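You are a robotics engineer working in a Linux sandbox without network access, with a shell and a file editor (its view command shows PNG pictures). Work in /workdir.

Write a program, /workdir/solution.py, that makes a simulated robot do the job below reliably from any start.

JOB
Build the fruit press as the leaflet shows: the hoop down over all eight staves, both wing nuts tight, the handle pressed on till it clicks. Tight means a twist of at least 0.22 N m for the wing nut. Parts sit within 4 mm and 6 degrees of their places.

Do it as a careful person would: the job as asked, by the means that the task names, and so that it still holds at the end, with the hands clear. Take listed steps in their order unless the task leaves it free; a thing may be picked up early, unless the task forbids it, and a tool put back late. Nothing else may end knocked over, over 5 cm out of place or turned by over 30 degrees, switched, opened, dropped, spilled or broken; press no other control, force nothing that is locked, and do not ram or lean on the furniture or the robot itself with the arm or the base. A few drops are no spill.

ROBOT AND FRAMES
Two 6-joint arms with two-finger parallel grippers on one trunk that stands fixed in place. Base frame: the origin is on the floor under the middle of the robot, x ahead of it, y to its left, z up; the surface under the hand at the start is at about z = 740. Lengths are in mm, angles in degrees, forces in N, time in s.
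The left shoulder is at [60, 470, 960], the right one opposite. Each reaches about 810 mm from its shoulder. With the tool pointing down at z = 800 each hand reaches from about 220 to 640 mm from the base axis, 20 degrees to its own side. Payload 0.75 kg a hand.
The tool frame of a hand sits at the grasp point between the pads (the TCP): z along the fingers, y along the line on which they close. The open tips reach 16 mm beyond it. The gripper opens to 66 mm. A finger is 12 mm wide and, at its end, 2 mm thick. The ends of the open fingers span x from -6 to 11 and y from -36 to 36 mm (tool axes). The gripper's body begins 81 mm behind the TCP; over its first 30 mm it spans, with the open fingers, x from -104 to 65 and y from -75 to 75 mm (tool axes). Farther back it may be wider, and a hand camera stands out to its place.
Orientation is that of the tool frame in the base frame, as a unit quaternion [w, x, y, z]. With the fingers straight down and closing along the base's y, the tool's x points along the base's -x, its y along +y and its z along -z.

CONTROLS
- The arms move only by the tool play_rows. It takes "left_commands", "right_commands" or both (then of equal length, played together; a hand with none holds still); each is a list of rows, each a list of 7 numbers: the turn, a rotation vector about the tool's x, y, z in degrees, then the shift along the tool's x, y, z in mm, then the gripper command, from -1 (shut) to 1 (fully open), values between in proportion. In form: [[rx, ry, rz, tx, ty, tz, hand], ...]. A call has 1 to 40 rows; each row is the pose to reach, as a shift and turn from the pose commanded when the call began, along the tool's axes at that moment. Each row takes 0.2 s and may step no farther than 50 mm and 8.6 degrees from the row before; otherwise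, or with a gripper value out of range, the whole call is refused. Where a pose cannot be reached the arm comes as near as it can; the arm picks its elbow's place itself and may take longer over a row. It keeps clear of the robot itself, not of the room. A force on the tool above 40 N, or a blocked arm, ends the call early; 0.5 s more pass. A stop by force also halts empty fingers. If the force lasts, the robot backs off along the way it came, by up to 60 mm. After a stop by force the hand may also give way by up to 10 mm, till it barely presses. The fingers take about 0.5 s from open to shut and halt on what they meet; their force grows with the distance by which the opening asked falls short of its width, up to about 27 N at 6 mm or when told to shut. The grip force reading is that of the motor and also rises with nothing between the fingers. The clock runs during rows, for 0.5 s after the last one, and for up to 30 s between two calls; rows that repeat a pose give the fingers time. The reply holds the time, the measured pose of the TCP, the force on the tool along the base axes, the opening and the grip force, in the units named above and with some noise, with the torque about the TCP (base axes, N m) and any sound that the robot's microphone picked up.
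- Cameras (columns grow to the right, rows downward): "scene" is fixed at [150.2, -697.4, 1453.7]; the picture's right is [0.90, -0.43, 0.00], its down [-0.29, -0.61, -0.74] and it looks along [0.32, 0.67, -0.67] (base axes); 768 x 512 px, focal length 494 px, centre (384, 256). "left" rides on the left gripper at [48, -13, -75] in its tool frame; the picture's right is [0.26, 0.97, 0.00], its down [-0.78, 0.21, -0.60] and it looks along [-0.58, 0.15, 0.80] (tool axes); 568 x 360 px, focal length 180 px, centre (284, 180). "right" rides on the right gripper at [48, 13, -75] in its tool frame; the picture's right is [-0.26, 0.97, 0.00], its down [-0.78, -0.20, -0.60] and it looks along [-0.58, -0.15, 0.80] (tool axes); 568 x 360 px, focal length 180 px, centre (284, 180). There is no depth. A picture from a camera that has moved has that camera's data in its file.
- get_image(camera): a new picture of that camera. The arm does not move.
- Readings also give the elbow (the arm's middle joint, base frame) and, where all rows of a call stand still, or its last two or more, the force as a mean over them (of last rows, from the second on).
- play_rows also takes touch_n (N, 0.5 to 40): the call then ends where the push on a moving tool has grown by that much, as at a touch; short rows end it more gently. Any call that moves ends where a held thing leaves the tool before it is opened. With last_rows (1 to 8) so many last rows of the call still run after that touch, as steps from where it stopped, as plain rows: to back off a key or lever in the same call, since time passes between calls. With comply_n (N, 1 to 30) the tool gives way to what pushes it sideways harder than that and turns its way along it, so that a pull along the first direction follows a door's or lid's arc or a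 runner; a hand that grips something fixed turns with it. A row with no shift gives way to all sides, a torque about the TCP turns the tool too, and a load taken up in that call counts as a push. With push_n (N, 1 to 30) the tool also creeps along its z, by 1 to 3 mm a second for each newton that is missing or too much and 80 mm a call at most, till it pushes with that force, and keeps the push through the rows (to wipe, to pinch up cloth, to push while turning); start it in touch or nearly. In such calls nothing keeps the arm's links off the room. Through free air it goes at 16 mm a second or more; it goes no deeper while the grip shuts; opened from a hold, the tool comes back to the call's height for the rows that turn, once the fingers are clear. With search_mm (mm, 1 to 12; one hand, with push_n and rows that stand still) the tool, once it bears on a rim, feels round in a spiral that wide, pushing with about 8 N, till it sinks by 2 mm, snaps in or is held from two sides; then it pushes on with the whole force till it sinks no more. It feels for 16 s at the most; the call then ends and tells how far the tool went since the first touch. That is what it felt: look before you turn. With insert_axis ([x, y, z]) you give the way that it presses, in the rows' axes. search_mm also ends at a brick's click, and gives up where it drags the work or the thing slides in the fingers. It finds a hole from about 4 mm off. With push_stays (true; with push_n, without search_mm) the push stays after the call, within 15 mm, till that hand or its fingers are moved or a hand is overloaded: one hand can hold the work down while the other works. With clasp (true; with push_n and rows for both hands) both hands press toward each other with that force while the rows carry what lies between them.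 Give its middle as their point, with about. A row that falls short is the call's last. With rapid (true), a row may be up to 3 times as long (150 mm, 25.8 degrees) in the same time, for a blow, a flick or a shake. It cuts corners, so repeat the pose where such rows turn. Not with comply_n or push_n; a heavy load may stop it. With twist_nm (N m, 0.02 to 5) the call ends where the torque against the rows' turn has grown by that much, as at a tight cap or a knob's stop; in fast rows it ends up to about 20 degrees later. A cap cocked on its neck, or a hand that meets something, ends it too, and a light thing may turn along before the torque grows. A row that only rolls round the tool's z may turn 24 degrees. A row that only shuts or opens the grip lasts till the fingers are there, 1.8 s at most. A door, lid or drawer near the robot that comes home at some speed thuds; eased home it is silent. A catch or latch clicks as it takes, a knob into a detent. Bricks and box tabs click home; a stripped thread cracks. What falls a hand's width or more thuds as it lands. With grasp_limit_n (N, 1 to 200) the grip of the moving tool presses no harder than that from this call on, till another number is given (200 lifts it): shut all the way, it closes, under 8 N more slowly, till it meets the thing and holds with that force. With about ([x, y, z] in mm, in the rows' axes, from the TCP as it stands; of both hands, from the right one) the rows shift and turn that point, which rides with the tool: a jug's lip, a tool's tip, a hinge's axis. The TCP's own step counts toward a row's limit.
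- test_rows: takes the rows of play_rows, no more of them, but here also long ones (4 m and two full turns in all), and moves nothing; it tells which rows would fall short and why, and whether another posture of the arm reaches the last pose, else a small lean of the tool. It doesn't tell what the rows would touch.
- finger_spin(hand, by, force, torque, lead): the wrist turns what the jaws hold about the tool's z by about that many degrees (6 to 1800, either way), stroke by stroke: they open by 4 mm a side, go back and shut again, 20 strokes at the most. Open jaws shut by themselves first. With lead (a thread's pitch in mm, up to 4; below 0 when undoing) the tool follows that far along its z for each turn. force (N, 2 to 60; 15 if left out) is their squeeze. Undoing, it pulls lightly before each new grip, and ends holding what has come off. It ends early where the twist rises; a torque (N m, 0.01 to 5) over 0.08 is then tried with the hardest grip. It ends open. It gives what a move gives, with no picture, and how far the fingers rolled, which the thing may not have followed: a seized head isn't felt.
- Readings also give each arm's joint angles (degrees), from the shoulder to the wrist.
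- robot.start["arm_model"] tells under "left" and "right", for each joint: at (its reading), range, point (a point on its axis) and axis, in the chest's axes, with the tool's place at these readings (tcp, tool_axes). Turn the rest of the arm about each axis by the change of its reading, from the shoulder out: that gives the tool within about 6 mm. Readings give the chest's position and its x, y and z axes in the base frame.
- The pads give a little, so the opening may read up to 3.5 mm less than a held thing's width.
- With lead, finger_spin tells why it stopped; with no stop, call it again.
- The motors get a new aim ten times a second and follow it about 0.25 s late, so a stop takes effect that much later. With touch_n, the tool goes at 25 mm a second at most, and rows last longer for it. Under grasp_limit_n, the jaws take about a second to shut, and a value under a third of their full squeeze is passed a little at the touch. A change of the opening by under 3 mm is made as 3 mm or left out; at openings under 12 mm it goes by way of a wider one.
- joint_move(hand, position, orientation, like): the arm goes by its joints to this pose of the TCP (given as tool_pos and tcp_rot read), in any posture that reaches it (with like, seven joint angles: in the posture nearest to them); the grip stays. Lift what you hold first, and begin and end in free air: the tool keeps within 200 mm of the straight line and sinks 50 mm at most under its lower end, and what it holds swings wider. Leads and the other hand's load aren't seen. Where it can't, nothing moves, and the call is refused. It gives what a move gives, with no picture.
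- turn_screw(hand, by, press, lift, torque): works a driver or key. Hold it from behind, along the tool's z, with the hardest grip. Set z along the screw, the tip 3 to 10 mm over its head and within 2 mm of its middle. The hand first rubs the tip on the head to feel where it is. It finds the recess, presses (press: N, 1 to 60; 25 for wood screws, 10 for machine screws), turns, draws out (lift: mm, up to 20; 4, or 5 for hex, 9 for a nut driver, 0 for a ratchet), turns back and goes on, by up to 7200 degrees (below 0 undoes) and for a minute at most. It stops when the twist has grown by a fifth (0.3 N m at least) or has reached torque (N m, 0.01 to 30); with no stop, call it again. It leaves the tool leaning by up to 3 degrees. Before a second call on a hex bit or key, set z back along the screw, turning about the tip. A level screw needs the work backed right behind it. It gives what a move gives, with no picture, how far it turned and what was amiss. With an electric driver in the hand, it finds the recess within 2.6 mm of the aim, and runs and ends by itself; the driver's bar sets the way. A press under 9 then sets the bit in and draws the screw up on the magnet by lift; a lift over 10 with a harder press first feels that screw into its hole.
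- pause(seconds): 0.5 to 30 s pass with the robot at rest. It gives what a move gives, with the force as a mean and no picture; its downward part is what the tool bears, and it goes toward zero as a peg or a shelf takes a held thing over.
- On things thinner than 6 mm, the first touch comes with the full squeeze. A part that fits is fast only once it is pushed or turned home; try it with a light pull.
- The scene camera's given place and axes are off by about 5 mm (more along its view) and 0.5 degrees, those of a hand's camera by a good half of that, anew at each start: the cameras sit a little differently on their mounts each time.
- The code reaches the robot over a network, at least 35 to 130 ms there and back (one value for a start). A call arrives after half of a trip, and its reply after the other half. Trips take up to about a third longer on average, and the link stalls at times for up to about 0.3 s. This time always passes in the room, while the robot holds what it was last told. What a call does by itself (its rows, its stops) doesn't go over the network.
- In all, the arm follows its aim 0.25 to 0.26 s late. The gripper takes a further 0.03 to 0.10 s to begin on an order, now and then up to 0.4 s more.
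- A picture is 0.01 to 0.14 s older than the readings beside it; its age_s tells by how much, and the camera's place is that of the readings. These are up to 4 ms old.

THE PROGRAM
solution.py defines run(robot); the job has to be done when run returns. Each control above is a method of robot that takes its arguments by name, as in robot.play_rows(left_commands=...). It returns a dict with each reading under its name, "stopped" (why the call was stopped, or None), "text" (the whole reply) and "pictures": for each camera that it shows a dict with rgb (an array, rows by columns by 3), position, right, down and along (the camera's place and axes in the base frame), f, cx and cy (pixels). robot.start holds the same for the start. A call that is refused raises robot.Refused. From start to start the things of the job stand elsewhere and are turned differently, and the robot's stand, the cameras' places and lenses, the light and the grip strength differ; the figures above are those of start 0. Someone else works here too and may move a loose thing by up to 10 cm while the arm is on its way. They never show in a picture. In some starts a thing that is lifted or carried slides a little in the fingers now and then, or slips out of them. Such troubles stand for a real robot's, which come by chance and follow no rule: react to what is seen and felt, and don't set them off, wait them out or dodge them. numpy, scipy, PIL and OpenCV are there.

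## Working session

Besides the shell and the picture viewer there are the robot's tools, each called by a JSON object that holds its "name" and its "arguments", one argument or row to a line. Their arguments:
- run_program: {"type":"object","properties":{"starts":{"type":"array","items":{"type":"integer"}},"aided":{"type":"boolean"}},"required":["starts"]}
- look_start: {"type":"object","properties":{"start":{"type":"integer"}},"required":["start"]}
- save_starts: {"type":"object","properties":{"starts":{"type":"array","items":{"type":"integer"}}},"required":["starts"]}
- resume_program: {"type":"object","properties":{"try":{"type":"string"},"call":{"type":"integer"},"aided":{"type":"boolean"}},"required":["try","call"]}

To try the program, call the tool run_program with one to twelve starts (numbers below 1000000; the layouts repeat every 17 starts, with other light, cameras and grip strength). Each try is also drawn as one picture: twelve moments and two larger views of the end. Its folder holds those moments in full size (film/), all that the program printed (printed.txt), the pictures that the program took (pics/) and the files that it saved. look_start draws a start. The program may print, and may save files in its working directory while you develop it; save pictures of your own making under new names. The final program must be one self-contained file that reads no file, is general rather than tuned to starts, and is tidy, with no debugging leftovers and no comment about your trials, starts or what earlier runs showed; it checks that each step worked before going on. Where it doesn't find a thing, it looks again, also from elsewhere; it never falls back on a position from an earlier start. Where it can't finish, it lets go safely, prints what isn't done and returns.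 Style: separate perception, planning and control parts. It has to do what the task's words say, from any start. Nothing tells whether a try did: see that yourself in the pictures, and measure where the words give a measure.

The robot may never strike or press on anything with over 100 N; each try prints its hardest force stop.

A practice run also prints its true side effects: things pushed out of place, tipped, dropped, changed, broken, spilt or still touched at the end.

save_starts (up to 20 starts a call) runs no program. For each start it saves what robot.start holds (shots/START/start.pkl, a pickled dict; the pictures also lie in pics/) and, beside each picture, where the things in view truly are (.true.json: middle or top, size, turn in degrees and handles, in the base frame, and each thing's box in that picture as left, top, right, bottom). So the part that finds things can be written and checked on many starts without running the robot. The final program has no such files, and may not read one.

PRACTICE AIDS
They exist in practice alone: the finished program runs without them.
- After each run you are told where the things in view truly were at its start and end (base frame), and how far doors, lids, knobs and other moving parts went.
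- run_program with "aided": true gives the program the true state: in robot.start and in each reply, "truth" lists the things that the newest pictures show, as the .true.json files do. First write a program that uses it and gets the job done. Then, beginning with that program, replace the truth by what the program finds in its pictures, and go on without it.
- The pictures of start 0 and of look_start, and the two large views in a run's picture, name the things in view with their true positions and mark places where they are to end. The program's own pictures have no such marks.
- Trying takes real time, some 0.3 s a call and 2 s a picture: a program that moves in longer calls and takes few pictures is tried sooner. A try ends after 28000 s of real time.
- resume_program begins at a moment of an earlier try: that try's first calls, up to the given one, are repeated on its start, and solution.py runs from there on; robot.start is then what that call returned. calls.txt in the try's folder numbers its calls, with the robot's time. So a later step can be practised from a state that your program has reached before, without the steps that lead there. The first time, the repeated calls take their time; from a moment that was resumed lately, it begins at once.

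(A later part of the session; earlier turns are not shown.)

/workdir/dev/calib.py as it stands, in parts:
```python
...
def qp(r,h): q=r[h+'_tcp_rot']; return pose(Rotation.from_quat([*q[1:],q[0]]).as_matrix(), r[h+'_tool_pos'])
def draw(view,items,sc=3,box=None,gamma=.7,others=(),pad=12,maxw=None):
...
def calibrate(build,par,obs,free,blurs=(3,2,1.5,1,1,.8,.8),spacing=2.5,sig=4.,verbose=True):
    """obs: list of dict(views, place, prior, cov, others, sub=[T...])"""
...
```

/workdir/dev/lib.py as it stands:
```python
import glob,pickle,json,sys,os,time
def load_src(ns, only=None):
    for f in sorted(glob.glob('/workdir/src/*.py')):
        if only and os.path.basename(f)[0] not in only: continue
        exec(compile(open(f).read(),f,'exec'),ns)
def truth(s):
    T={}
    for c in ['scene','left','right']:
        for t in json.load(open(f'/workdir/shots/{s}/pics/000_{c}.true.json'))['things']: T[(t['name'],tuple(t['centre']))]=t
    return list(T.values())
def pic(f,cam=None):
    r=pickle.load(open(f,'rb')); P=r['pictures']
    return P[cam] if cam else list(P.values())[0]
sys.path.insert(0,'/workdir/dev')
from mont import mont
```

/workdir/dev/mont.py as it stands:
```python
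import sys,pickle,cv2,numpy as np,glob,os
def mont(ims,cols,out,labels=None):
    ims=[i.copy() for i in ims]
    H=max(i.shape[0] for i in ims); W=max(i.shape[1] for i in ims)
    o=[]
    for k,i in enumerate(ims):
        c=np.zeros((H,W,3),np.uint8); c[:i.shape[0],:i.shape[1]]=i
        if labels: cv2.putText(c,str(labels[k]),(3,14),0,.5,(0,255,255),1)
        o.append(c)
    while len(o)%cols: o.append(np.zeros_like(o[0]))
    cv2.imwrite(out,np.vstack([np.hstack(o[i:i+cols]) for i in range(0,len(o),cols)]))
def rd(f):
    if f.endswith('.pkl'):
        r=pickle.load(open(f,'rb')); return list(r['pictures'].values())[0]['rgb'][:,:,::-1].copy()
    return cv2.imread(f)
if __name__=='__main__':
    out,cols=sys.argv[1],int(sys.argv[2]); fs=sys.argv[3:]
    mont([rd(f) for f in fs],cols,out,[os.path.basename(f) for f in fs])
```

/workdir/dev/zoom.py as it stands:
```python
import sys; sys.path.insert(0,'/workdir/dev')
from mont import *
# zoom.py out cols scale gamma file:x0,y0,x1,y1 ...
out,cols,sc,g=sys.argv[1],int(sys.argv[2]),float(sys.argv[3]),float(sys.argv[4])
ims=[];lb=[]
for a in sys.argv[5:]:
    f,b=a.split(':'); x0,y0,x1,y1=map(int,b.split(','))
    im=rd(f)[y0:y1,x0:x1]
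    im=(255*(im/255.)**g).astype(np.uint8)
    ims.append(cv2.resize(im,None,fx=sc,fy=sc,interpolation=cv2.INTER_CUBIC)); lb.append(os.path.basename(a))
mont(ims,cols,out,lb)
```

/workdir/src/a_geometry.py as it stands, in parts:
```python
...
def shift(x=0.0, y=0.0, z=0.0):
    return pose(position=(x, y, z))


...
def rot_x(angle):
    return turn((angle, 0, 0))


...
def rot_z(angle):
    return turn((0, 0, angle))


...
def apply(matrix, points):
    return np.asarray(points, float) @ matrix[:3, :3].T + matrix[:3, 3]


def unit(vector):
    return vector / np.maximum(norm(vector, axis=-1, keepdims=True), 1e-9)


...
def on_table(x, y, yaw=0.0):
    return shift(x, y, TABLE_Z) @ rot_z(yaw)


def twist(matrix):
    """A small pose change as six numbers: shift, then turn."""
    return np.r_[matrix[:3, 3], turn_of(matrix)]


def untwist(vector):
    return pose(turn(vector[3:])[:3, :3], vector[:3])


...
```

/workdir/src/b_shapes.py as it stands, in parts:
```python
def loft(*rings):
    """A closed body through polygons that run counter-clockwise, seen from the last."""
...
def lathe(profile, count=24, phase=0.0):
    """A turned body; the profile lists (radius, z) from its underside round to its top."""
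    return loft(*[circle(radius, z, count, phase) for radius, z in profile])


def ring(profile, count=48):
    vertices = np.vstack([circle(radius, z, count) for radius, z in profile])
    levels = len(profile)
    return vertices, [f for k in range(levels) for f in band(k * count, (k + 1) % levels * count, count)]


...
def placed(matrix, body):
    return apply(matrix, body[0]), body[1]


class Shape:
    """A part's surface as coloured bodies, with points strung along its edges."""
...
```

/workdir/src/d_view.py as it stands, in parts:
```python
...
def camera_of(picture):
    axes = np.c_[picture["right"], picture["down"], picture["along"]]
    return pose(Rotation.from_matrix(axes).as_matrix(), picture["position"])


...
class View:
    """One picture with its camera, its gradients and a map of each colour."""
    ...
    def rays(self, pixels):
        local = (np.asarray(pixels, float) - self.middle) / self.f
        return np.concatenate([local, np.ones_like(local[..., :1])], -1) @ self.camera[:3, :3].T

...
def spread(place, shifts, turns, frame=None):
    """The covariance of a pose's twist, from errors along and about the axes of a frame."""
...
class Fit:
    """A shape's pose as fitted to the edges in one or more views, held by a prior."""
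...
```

View /workdir/v/a.png

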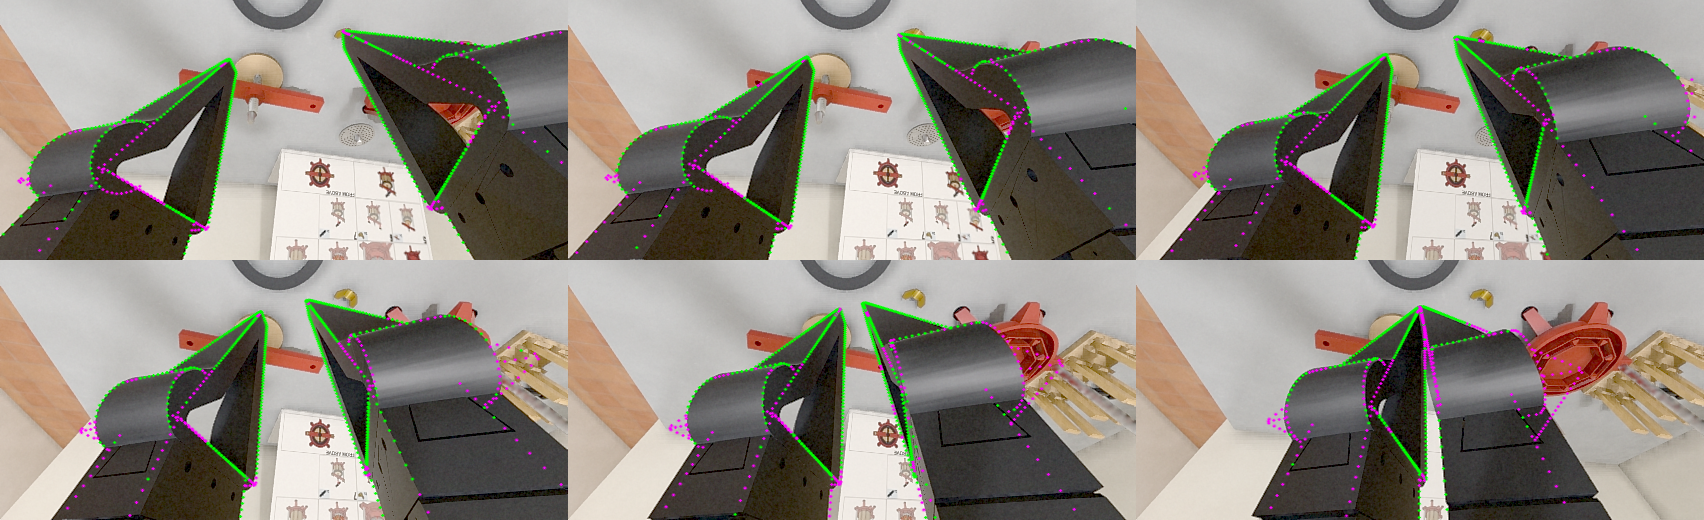

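```bash
cd /workdir && cat > src/c_parts.py <<'EOF'

def finger_shape(side):
    tip = [(-1.9, 0, 16.2), (8.1, 0, 16.7), (8.1, 1.6, 16.7), (-1.9, 1.6, 16.2)]
    root = [(-26.6, 6.8, -55), (22.3, 7.3, -55), (22.3, 34.2, -55), (-25, 24, -55)]
    bodies = [loft(root, tip), box(-17.8, 21.5, 7.1, 27, -85, -55),
              placed(shift(17.8, 0, -49) @ rot_x(-90), lathe([(9.4, 7.7), (9.4, 26.5)], 16))]
    if side < 0:
        bodies = [(vertices * (1, -1, 1), [face[::-1] for face in faces]) for vertices, faces in bodies]
    return bodies


FINGERS = {side: Shape([("black", body) for body in finger_shape(side)]) for side in (1, -1)}


def fingers_at(tool, gap):
    return [(FINGERS[side], tool @ shift(y=side * gap / 2)) for side in (1, -1)]


def jaws_shape(gap):
    return Shape([("black", placed(shift(y=side * gap / 2), body))
                  for side in (1, -1) for body in finger_shape(side)], 1.5)

EOF
cat >> dev/calib.py <<'EOF'
def mount_of(d,h):
    v=View(d['pictures'][h]); T=qp(d,h)
    F=Fit([v],jaws_shape(d[h+'_finger_gap']),T,spread(T,(2.5,2.5,4),.3,v.camera),blurs=(10,7,5,3,2,1,1))
    return inv(F.place)@v.camera, inv(T)@v.camera   # true, given camera in tool
_mc={}
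def hview(run,name,start,gap=66):
    r=pickle.load(open(f'/workdir/runs/{run}/{name}.pkl','rb')); h=list(r['pictures'])[0]; p=r['pictures'][h]
    if (start,h) not in _mc: _mc[start,h]=mount_of(pickle.load(open(f'/workdir/shots/{start}/start.pkl','rb')),h)
    true,given=_mc[start,h]; tool=camera_of(p)@inv(given)
    v=View(p,tool@true,tool,gap); v.truth=r.get('truth'); v.hand=h
    return v
def tpose(t,off=(0,0)): return on_table(*t['centre'][:2],t['yaw'])@shift(*off)
def thing(L,name): return [t for t in L if t['name']==name]
EOF
cat >> src/d_view.py <<'EOF'

def slide_match(view, shape, place, reach, colour):
    """Slides a shape's patch of one colour over the picture; gives the best pose and its score."""
    mask = view.mask(shape, place, colour)
    if mask.sum() < 12:
        return place, -1.0
    width = int(np.clip(0.2 * np.sqrt(mask.sum()), 2, 7))
    template = mask * 2.0 - cv2.dilate(mask, np.ones((2 * width + 1,) * 2, np.uint8))
    x, y, w, h = cv2.boundingRect((template != 0).astype(np.uint8))
    evidence = np.pad((2 * view.cues[colour] - 1) * (view.hidden == 0), reach).astype(np.float32)
    patch = template[y:y + h, x:x + w].astype(np.float32)
    scores = cv2.matchTemplate(evidence[y:y + h + 2 * reach, x:x + w + 2 * reach], patch, cv2.TM_CCORR)
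    steps = np.arange(-reach, reach + 1) / reach
    scores = scores / np.abs(patch).sum() - 0.03 * (steps[:, None] ** 2 + steps ** 2)
    row, column = np.unravel_index(scores.argmax(), scores.shape)
    rows, columns = np.nonzero(mask)
    pixel = np.array([columns.mean(), rows.mean()])
    old, new = unit(view.rays(np.array([pixel, pixel + (column - reach, row - reach)])))
    distance = norm(apply(place, shape.centre) - view.camera[:3, 3])
    return shift(*(new - old) * distance) @ place, scores.max()

EOF
cat > dev/c_foot.py <<'EOF'
from calib import *
C8=1/np.cos(np.pi/8)
def foot(p):
    B=[('red',lathe([(p['Rb'],p['zb']),(p['R'],p['zs']),(p['R'],p['zt']),(p['Ri'],p['zt']),(p['Ri'],p['zf'])],48))]
    def oct(prof): 
        v,f=ring([(r*C8,z) for r,z in prof],8); return apply(rot_z(22.5),v),f
    B.append(('red',oct([(p['a1'],p['zf']),(p['a1'],p['zw']-p['ch']),(p['a1t'],p['zw']),(p['a0'],p['zw']),(p['a0'],p['zf'])])))
    B.append(('red',oct([(p['a3'],p['zf']),(p['a3'],p['zo']),(p['a2t'],p['zo']),(p['a2'],p['zo']-p['ch2']),(p['a2'],p['zf'])])))
    for k in range(8):
        def tri(r0,r1,w,z): return [(r0,-.3,z),(r1,-w,z),(r1,w,z),(r0,.3,z)]
        B.append(('red',placed(rot_z(22.5+45*k),loft(tri(p['t0']-p['tc']*2.4,p['t1']-.4*p['tc'],p['tw']+p['tc'],p['zd']-p['tz']),tri(p['t0'],p['t1'],p['tw'],p['zd'])))))
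    for k in range(4):
        rect=lambda r0,r1,w,z:[(r0,-w,z),(r1,-w,z),(r1,w,z),(r0,w,z)]
        B.append(('red',placed(rot_z(45+90*k),loft(rect(p['l0'],p['l1'],p['lw'],p['ph']),rect(p['m0'],p['m1'],p['mw'],p['zb']+2)))))
        B.append(('black',placed(rot_z(45+90*k)@shift(p['pr']),lathe([(p['pR'],0),(p['pR'],p['ph'])],16))))
    for k in range(2):
        B.append(('red',placed(rot_z(180*k),box(p['R']-3,p['gx'],-p['gw'],p['gw'],p['g0'],p['g1']))))
        B.append(('steel',placed(rot_z(180*k)@shift(p['px']),lathe([(p['qR'],p['g1']),(p['qR'],p['qz']),(p['sR'],p['qz']),(p['sR'],p['sz']-1),(p['sR']-1,p['sz'])],16))))
    sec=lambda y,w,z0,z1:[(-w,y,z0),(w,y,z0),(w,y,z1),(-w,y,z1)]
    B.append(('red',loft(sec(-p['R']+4,p['uw'],p['u0'],p['u1']),sec(-p['vy'],p['vw'],p['v0'],p['v1']))))
    return B
par=dict(Rb=70,zb=34,R=82,zs=44,zt=56,Ri=76,zf=44,a0=45,a1=48.5,a1t=47,zw=58,ch=3,a2=59.5,a2t=62,a3=64,zo=58,ch2=5,t0=52,t1=64,tw=4,tc=1.5,tz=3,zd=58,l0=92,l1=110,lw=8,m0=50,m1=76,mw=11,ph=3,pr=102,pR=13,gx=114,gw=13,g0=38,g1=52,px=100,qR=7,qz=183,sR=4,sz=211,uw=15,u0=38,u1=50,vy=112,vw=8,v0=36,v1=42)
def observations(par,off=13):
    obs=[]; S=Shape(foot(par))
    for s in (0,1,2,4,5,6,7,9,11,12,13,14,15,16):
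        d=pickle.load(open(f'/workdir/shots/{s}/start.pkl','rb')); v=View(d['pictures']['scene'])
        T=tpose(thing(truth(s),'press foot')[0],(0,off))
        obs.append(dict(views=[v],place=slide_match(v,S,T,15,'red')[0],prior=T,cov=spread(T,(4,4,7),.5,v.camera),name=s))
    for run,st,names in (('003_start0',0,'foot_a foot_b foot_d nut_1 disc_0 head_0'),('004_start1',1,'post_0 post_1 foot_0 foot_1 foot_2 foot_4 foot_5 foot_6 fing_-1')):
        for n in names.split():
            v=hview(run,n,st,0 if n=='fing_-1' else 66); T=tpose(thing(truth(st),'press foot')[0],(0,off))
            obs.append(dict(views=[v],place=slide_match(v,S,T,30,'red')[0],prior=T,cov=spread(T,8,3,v.tool),name=n))
    return obs
if __name__=='__main__':
    obs=observations(par)
    par=calibrate(foot,par,obs,[k for k in par if k not in('gx','sz')],blurs=(5,4,3,3,2,2,1.5,1.5,1,1,.8,.8))
    pickle.dump(par,open('foot.par','wb'))
    S=Shape(foot(par))
    for o in obs:
        v=o['views'][0]; print(o['name'],round(o['fit'].support,2),twist(inv(o['prior'])@o['place']), '' if v.tool is None else twist(inv(v.tool)@o['prior']@inv(o['place'])@v.tool))
    mont([draw(o['views'][0],[(S,o['place'])],maxw=(560,480)) for o in obs if o['name'] in (2,12,'foot_b','nut_1','post_0','foot_1','foot_4','foot_5','foot_6')],3,'/workdir/v/a.png')
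EOF
cd dev; time python3 c_foot.py
```

```text
blur 5 support 0.487 step 4.62
blur 4 support 0.538 step 2.01
blur 3 support 0.581 step 1.26
blur 3 support 0.6 step 1.43
blur 2 support 0.618 step 0.82
blur 2 support 0.628 step 0.67
blur 1.5 support 0.636 step 2.79
blur 1.5 support 0.633 step 1.0
blur 1 support 0.636 step 1.14
blur 1 support 0.637 step 0.92
blur 0.8 support 0.635 step 1.4
blur 0.8 support 0.635 step 1.55
Rb=75.2, zb=32.0, R=85.6, zs=45.7, zt=57.9, Ri=79.4, zf=43.6, a0=48.9, a1=49.7, a1t=49.4, zw=62.2, ch=3.4, a2=61.6, a2t=65.1, a3=64.9, zo=62.0, ch2=12.6, t0=62.0, t1=69.2, tw=3.1, tc=4.6, tz=-0.3, zd=61.9, l0=91.7, l1=111.1, lw=9.7, m0=55.8, m1=75.8, mw=11.9, ph=-3.6, pr=98.8, pR=14.0, gx=114.0, gw=13.2, g0=37.9, g1=55.2, px=101.3, qR=6.6, qz=183.4, sR=3.2, sz=211.0, uw=16.1, u0=38.4, u1=55.6, vy=112.9, vw=7.2, v0=38.9, v1=43.2
weak: {'Rb': np.float64(0.4), 'ch': np.float64(2.4), 'ch2': np.float64(0.6), 't0': np.float64(0.8), 'l0': np.float64(0.7), 'm0': np.float64(1.0), 'u0': np.float64(0.7), 'u1': np.float64(0.5), 'v0': np.float64(0.6), 'v1': np.float64(0.4)}
0 0.64 [-2.21 -7.8  -0.57 -0.29  0.19 -0.09] 
1 0.66 [ -4.78   2.14 -11.09  -0.78   0.14  -0.79] 
2 0.7 [ 2.1   8.35 -0.32  0.44 -0.06  0.07] 
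4 0.66 [-0.61 -1.37 -4.68 -0.71 -0.15 -0.47] 
5 0.66 [ 0.27  9.81 -1.63  0.29 -0.18 -0.41] 
6 0.57 [  6.13 -10.34  -6.22  -0.4   -0.18   0.66] 
7 0.61 [ -3.88   6.43 -10.97  -0.16  -0.18  -0.18] 
9 0.65 [-9.39 -1.04 -9.63 -0.59  0.03 -0.39] 
11 0.65 [-3.72  9.52 -2.63 -0.06  0.21  0.39] 
12 0.66 [ 6.12  2.77 -7.87 -0.08 -0.31 -0.49] 
13 0.63 [-12.76   8.91  -1.81   0.39   0.07   0.21] 
14 0.67 [ 1.63 -4.51 -2.21 -0.08  0.01 -0.2 ] 
15 0.65 [-2.18  2.34 -3.58 -0.16 -0.26 -0.26] 
16 0.62 [-0.59 -7.1  -8.06 -0.17 -0.28  0.55] 
foot_a 0.63 [-3.77 12.64 -5.07  2.36 -2.11 -2.46] [-0.53  7.53  0.93  1.77 -2.64 -2.44]
foot_b 0.65 [-2.52  8.47  0.66  2.46 -2.33 -2.93] [-0.38  5.67  3.92  1.97 -2.77 -2.92]
foot_d 0.64 [-2.62  8.86  0.57  2.44 -2.26 -2.86] [-0.58  5.81  3.88  1.92 -2.73 -2.85]
nut_1 0.62 [-24.83   7.45  -7.88   3.16  -1.44  -5.09] [ 2.12  5.98  6.15  0.99 -3.31 -5.11]
disc_0 0.65 [-30.24   0.21  -7.67   2.89  -1.28  -5.3 ] [ 2.42  6.07  5.87  0.99 -2.97 -5.31]
head_0 0.52 [  8.95 -10.64  -3.37   4.7   -0.35  -3.3 ] [ 11.7  -14.32   2.45  -0.1   -4.64  -3.41]
post_0 0.69 [-2.05  2.69  3.02  1.3  -0.69  1.56] [ 3.38 -2.53  2.28 -0.67  0.74  1.89]
post_1 0.69 [-2.17  2.54  2.46  1.11 -0.49  1.75] [ 4.26 -1.72  0.56  0.17  0.68  2.01]
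foot_0 0.67 [-1.32  7.06  4.8   1.18 -0.85  1.45] [ 5.43  4.07  1.21 -0.49 -0.09  1.99]
foot_1 0.68 [-1.5   5.69  5.18  1.31 -1.1   1.39] [ 1.45  7.63  1.86  0.01 -0.66  2.1 ]
foot_2 0.65 [-1.22  4.87  4.35  1.34 -0.93  1.32] [-3.3   5.55  1.99  0.43 -0.53  1.98]
foot_4 0.69 [-4.92  3.88  4.4   0.77 -0.33  1.62] [ 4.65  3.    2.99 -0.56 -0.17  1.73]
foot_5 0.51 [-9.04  1.74  1.15  0.21  1.49  2.08] [ 4.93  2.18  0.48 -0.29  1.6   1.99]
foot_6 0.4 [-4.05 11.9  -5.45  6.65 -2.12  1.7 ] [  5.04   2.61 -10.5   -6.31  -2.67   2.15]
fing_-1 0.69 [-6.53 -4.22  2.57  0.86 -0.15  1.64] [ 1.36 -2.31  0.91 -0.42  0.74  1.65]
real	0m10.245s
user	0m18.107s
sys	0m0.578s
```

View /workdir/v/a.png

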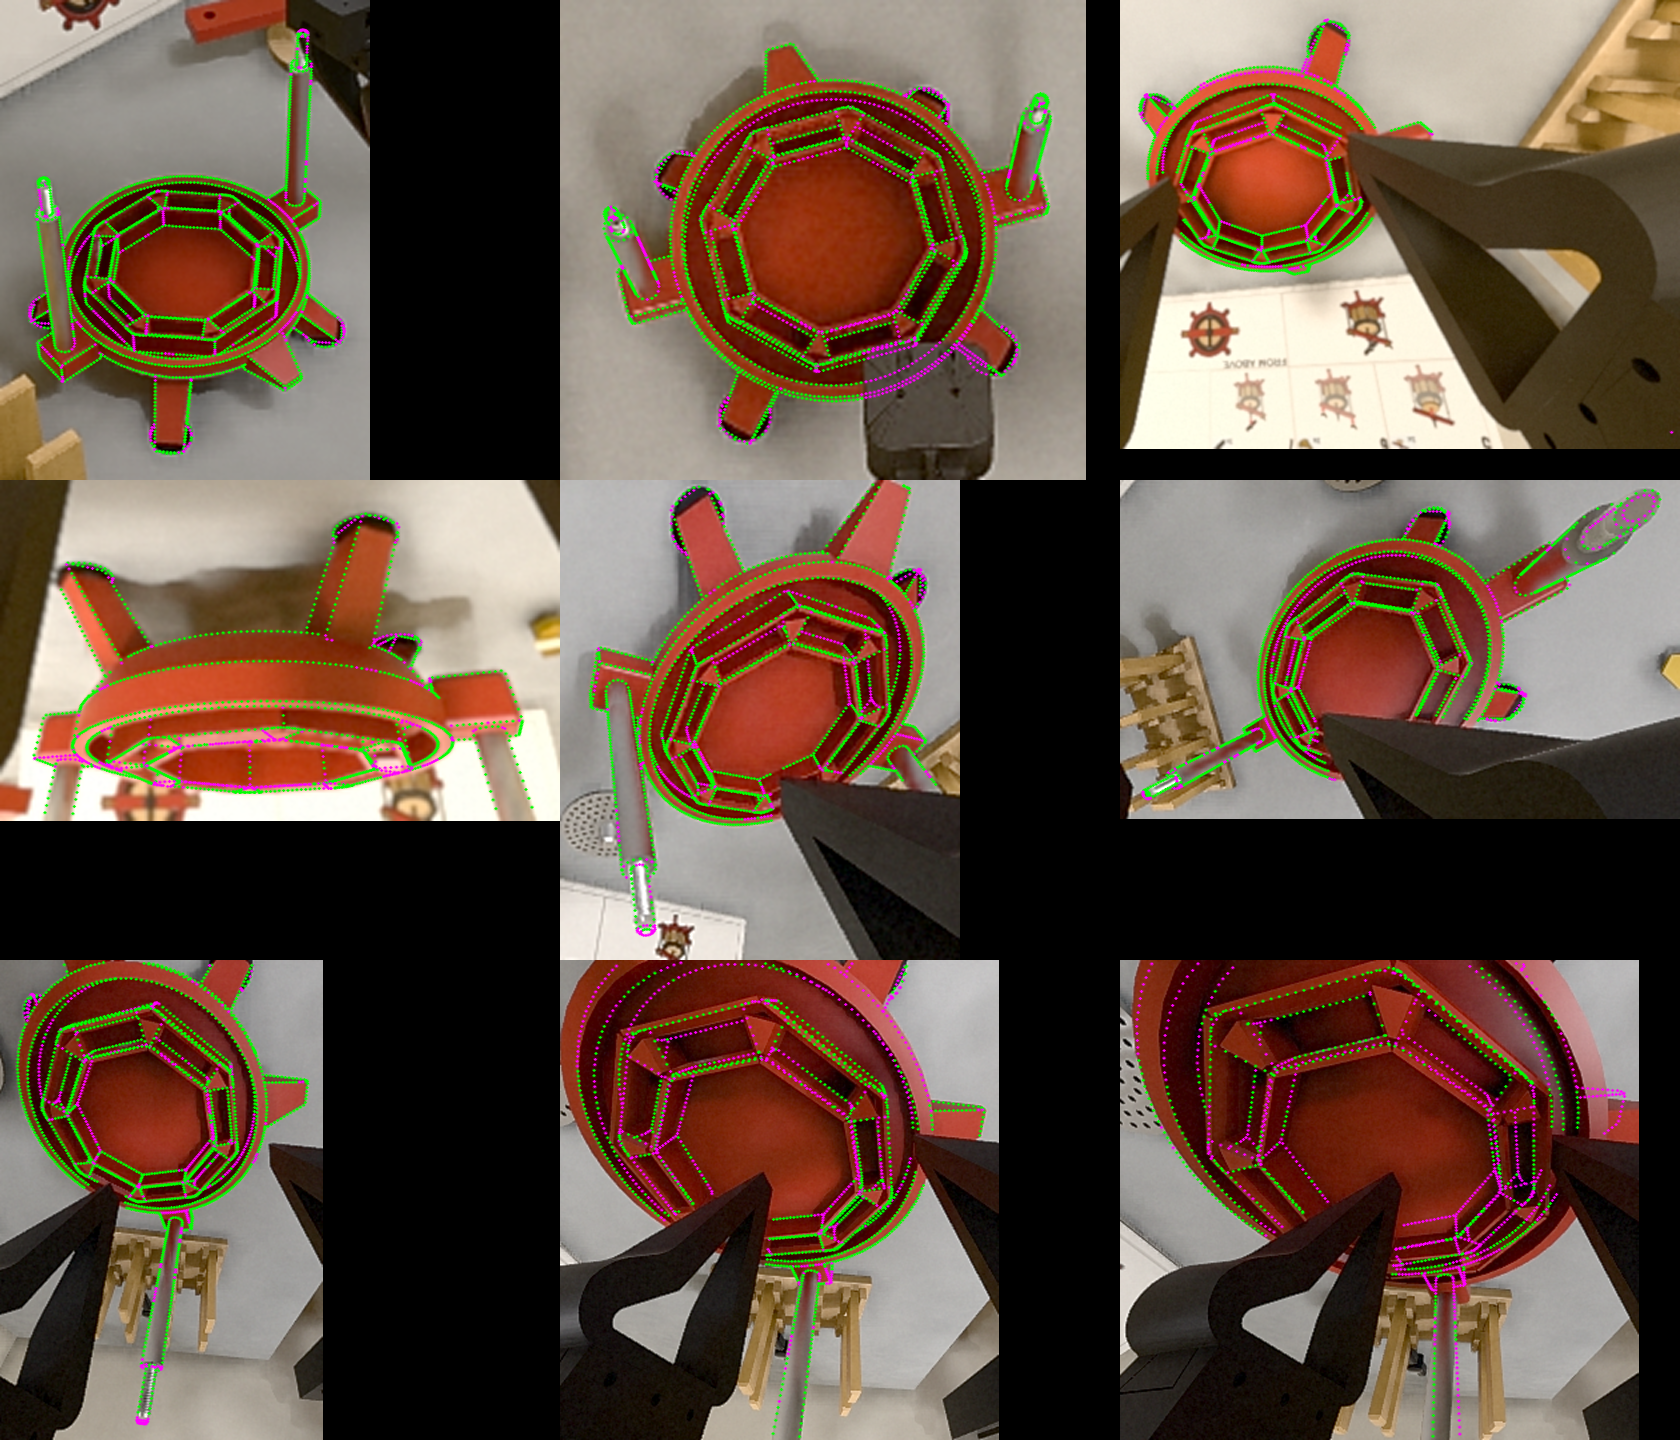

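```bash
cd /workdir/dev && cat > c_foot2.py <<'EOF'
from c_foot import *
par=pickle.load(open('foot.par','rb'))
for k in 'zb zs zt zf zw zo zd g0 g1 qz u0 u1 v0 v1'.split(): par[k]+=4
par.update(ph=3,a0=46.5,a1t=48,a1=50,ch=3,a2=61,a2t=64,a3=65.5,ch2=5,t0=53,t1=66,tw=4.5,tc=1.5,tz=3,zf=50,sR=4,qR=7,l0=88,l1=107)
par['zd']=par['zw']=par['zo']=66
obs=observations(par)
N={o['name']:o for o in obs}
obs=[o for o in obs if o['name']!='head_0']
par=calibrate(foot,par,[o for o in obs if o['name'] not in('foot_5','foot_6')],'Rb zb R zs zt Ri l0 l1 lw m0 m1 mw pr pR gw g0 g1 px qz uw u0 u1 vy vw v0 v1 zo'.split(),blurs=(5,4,3,2,2,1.5,1,1),verbose=False)
par['zd']=par['zw']=par['zo']
S=Shape(foot(par))
for n in ('foot_5','foot_6'):
    o=N[n]; rng=np.random.default_rng(0)
    Fs=[Fit(o['views'],S,o['prior'],o['cov'],start=N['foot_4']['place']@untwist(rng.normal(size=6)*[3,3,3,.5,.5,.5]),blurs=(8,5,3,2,1)) for i in range(8)]
    F=max(Fs,key=lambda F:F.support); o['place']=F.place; print([round(F.support,2) for F in Fs])
pickle.dump((par,{o['name']:o['place'] for o in obs}),open('foot2.par','wb'))
mont([draw(o['views'][0],[(S,o['place'])],3.5,(30,0,440,270),.6) for o in obs if o['name'] in ('foot_6',)],1,'/workdir/v/a.png')
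EOF
time python3 c_foot2.py
```

```text
Rb=75.6, zb=35.9, R=85.6, zs=49.1, zt=61.5, Ri=79.4, zf=50.0, a0=46.5, a1=50.0, a1t=48.0, zw=66.0, ch=3.0, a2=61.0, a2t=64.0, a3=65.5, zo=66.0, ch2=5.0, t0=53.0, t1=66.0, tw=4.5, tc=1.5, tz=3.0, zd=66.0, l0=89.9, l1=107.7, lw=9.9, m0=54.8, m1=75.9, mw=11.8, ph=3.0, pr=98.5, pR=14.2, gx=114.0, gw=13.1, g0=41.6, g1=59.4, px=101.1, qR=7.0, qz=186.1, sR=4.0, sz=211.0, uw=15.9, u0=42.1, u1=59.5, vy=112.7, vw=7.0, v0=42.7, v1=46.8
weak: {'Rb': np.float64(0.5), 'l0': np.float64(0.6), 'm0': np.float64(1.1), 'm1': np.float64(0.4), 'u0': np.float64(0.7), 'u1': np.float64(0.5), 'v0': np.float64(0.6)}
[np.float64(0.64), np.float64(0.64), np.float64(0.64), np.float64(0.64), np.float64(0.64), np.float64(0.64), np.float64(0.64), np.float64(0.64)]
[np.float64(0.57), np.float64(0.57), np.float64(0.41), np.float64(0.57), np.float64(0.57), np.float64(0.57), np.float64(0.57), np.float64(0.57)]
real	0m6.828s
user	0m12.002s
sys	0m0.375s
```

View /workdir/v/a.png

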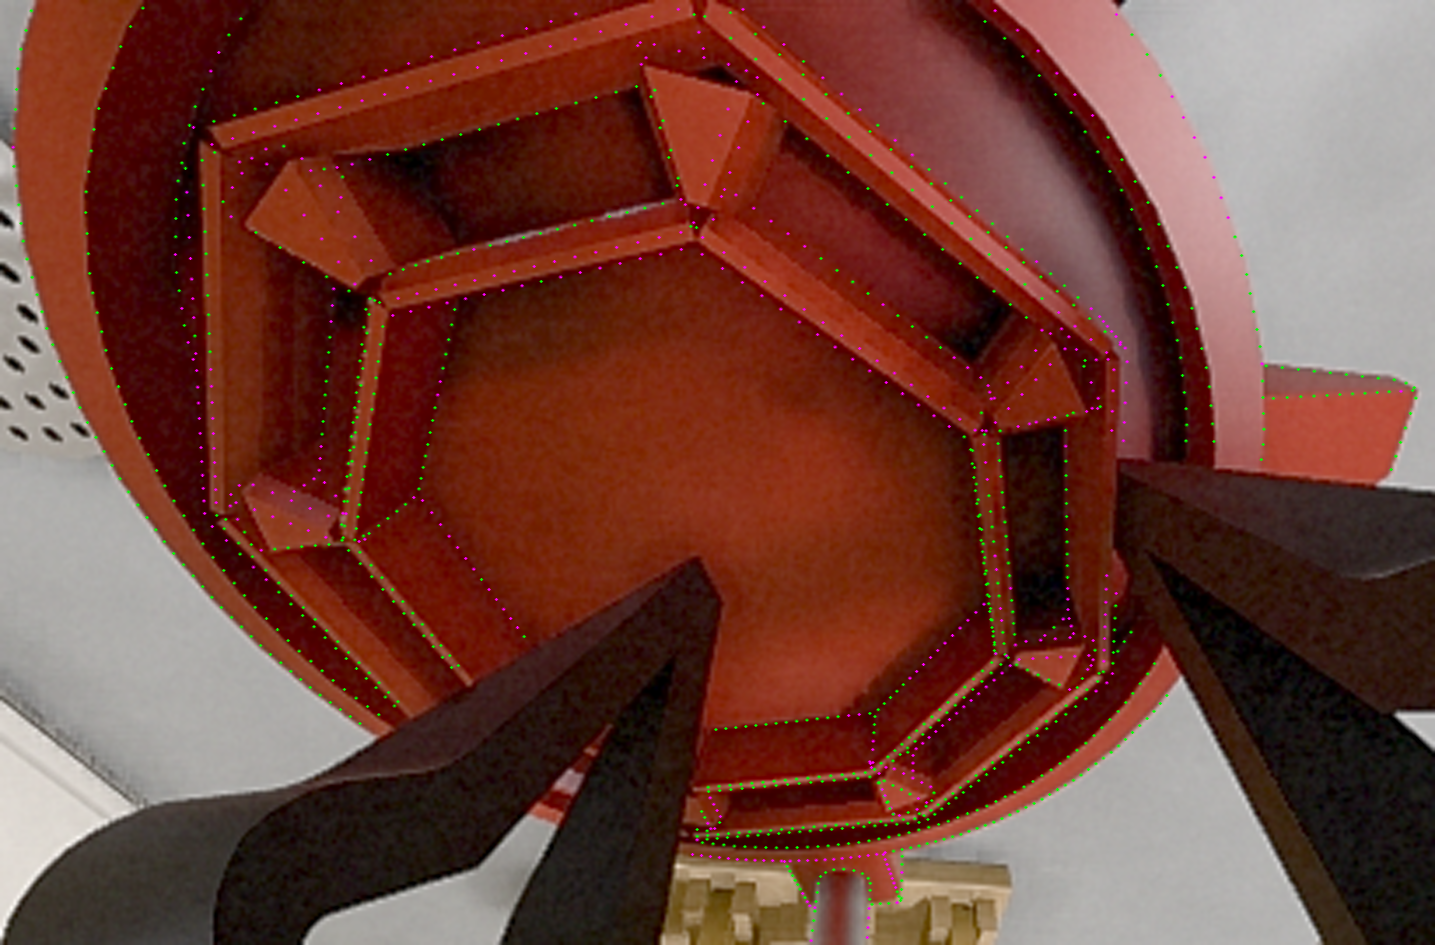

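```bash
cd /workdir/dev && cat > c_foot3.py <<'EOF'
from c_foot import *
par,places=pickle.load(open('foot2.par','rb'))
obs=[o for o in observations(par) if o['name'] in places]
for o in obs: o['place']=places[o['name']]
par.update(a0=47,a1t=48.6,a3=65.2,a2t=63.6,t1=64.5)
near=[o for o in obs if o['name'] in('foot_4','foot_5','foot_6')]
par=calibrate(foot,par,near,'zf a0 a1 a1t zw ch a2 a2t a3 zo ch2 t0 t1 tw tc tz zd'.split(),blurs=(2,1.5,1.5,1,1,1,.8,.8),verbose=False,sig=1,spacing=1.5)
par=calibrate(foot,par,obs,[k for k in par if k not in 'gx sz ph sR qR a0 a1 a1t zw ch a2 a2t a3 zo ch2 t0 t1 tw tc tz zd zf'.split()],blurs=(1,1,.8,.8),verbose=False,sig=1)
par=calibrate(foot,par,near,'zf a0 a1 a1t zw ch a2 a2t a3 zo ch2 t0 t1 tw tc tz zd'.split(),blurs=(1,.8,.8),verbose=False,sig=1,spacing=1.5)
S=Shape(foot(par),1.5)
print(np.mean([twist(inv(o['prior'])@o['place']) for o in obs[:14]],0))
pickle.dump(par,open('foot3.par','wb'))
mont([draw(o['views'][0],[(S,o['place'])],3,(60,0,400,250),.6) for o in obs if o['name'] in ('foot_5','foot_6',)],2,'/workdir/v/a.png')
EOF
time python3 c_foot3.py; cd ../runs/003_start0; python3 ../../dev/zoom.py ../../v/b.png 6 3.4 .7 nut_1.pkl:240,135,320,215 nut_2.pkl:230,135,310,215 nut_3.pkl:240,135,320,215 nut_4.pkl:240,135,320,215 nut_5.pkl:245,140,325,220 nut_6.pkl:235,130,315,210 handle_1.pkl:230,75,310,155 handle_1.pkl:230,145,310,225 handle_2.pkl:240,110,320,190 rack_3.pkl:195,90,275,170 rack_3.pkl:260,100,340,180 rack_1.pkl:235,95,315,175 nut_1.pkl:90,130,170,210 nut_5.pkl:110,130,190,210 ../004_start1/foot_1.pkl:488,70,568,150 rack_2.pkl:260,55,340,135 rack_2.pkl:210,85,290,165 ../004_start1/foot_5.pkl:205,230,285,310
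```

```text
Rb=75.6, zb=35.9, R=85.6, zs=49.1, zt=61.5, Ri=79.4, zf=49.7, a0=46.4, a1=50.0, a1t=48.3, zw=65.8, ch=3.4, a2=60.6, a2t=62.9, a3=64.7, zo=65.7, ch2=4.0, t0=51.6, t1=63.7, tw=5.4, tc=1.3, tz=4.0, zd=65.7, l0=89.9, l1=107.7, lw=9.9, m0=54.8, m1=75.9, mw=11.8, ph=3.0, pr=98.5, pR=14.2, gx=114.0, gw=13.1, g0=41.6, g1=59.4, px=101.1, qR=7.0, qz=186.1, sR=4.0, sz=211.0, uw=15.9, u0=42.1, u1=59.5, vy=112.7, vw=7.0, v0=42.7, v1=46.8
weak: {'ch2': np.float64(0.4)}
Rb=75.9, zb=36.1, R=85.4, zs=49.2, zt=61.6, Ri=79.3, zf=49.7, a0=46.4, a1=50.0, a1t=48.3, zw=65.8, ch=3.4, a2=60.6, a2t=62.9, a3=64.7, zo=65.7, ch2=4.0, t0=51.6, t1=63.7, tw=5.4, tc=1.3, tz=4.0, zd=65.7, l0=89.4, l1=107.2, lw=9.3, m0=54.5, m1=75.8, mw=12.2, ph=3.0, pr=98.5, pR=14.1, gx=114.0, gw=12.9, g0=41.5, g1=59.1, px=100.8, qR=7.0, qz=185.8, sR=4.0, sz=211.0, uw=16.0, u0=42.0, u1=59.4, vy=112.6, vw=7.1, v0=42.5, v1=47.0
weak: {'Rb': np.float64(0.4), 'l0': np.float64(0.5), 'm0': np.float64(0.7), 'u0': np.float64(0.5), 'v0': np.float64(0.5)}
Rb=75.9, zb=36.1, R=85.4, zs=49.2, zt=61.6, Ri=79.3, zf=49.8, a0=46.3, a1=49.9, a1t=48.2, zw=65.8, ch=3.4, a2=60.5, a2t=62.8, a3=64.6, zo=65.8, ch2=3.7, t0=51.4, t1=63.6, tw=5.4, tc=1.3, tz=4.0, zd=65.8, l0=89.4, l1=107.2, lw=9.3, m0=54.5, m1=75.8, mw=12.2, ph=3.0, pr=98.5, pR=14.1, gx=114.0, gw=12.9, g0=41.5, g1=59.1, px=100.8, qR=7.0, qz=185.8, sR=4.0, sz=211.0, uw=16.0, u0=42.0, u1=59.4, vy=112.6, vw=7.1, v0=42.5, v1=47.0
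weak: {'ch2': np.float64(0.4)}
[-0.71  0.46 -5.81 -0.19 -0.06 -0.12]
real	0m4.178s
user	0m6.881s
sys	0m0.359s
```

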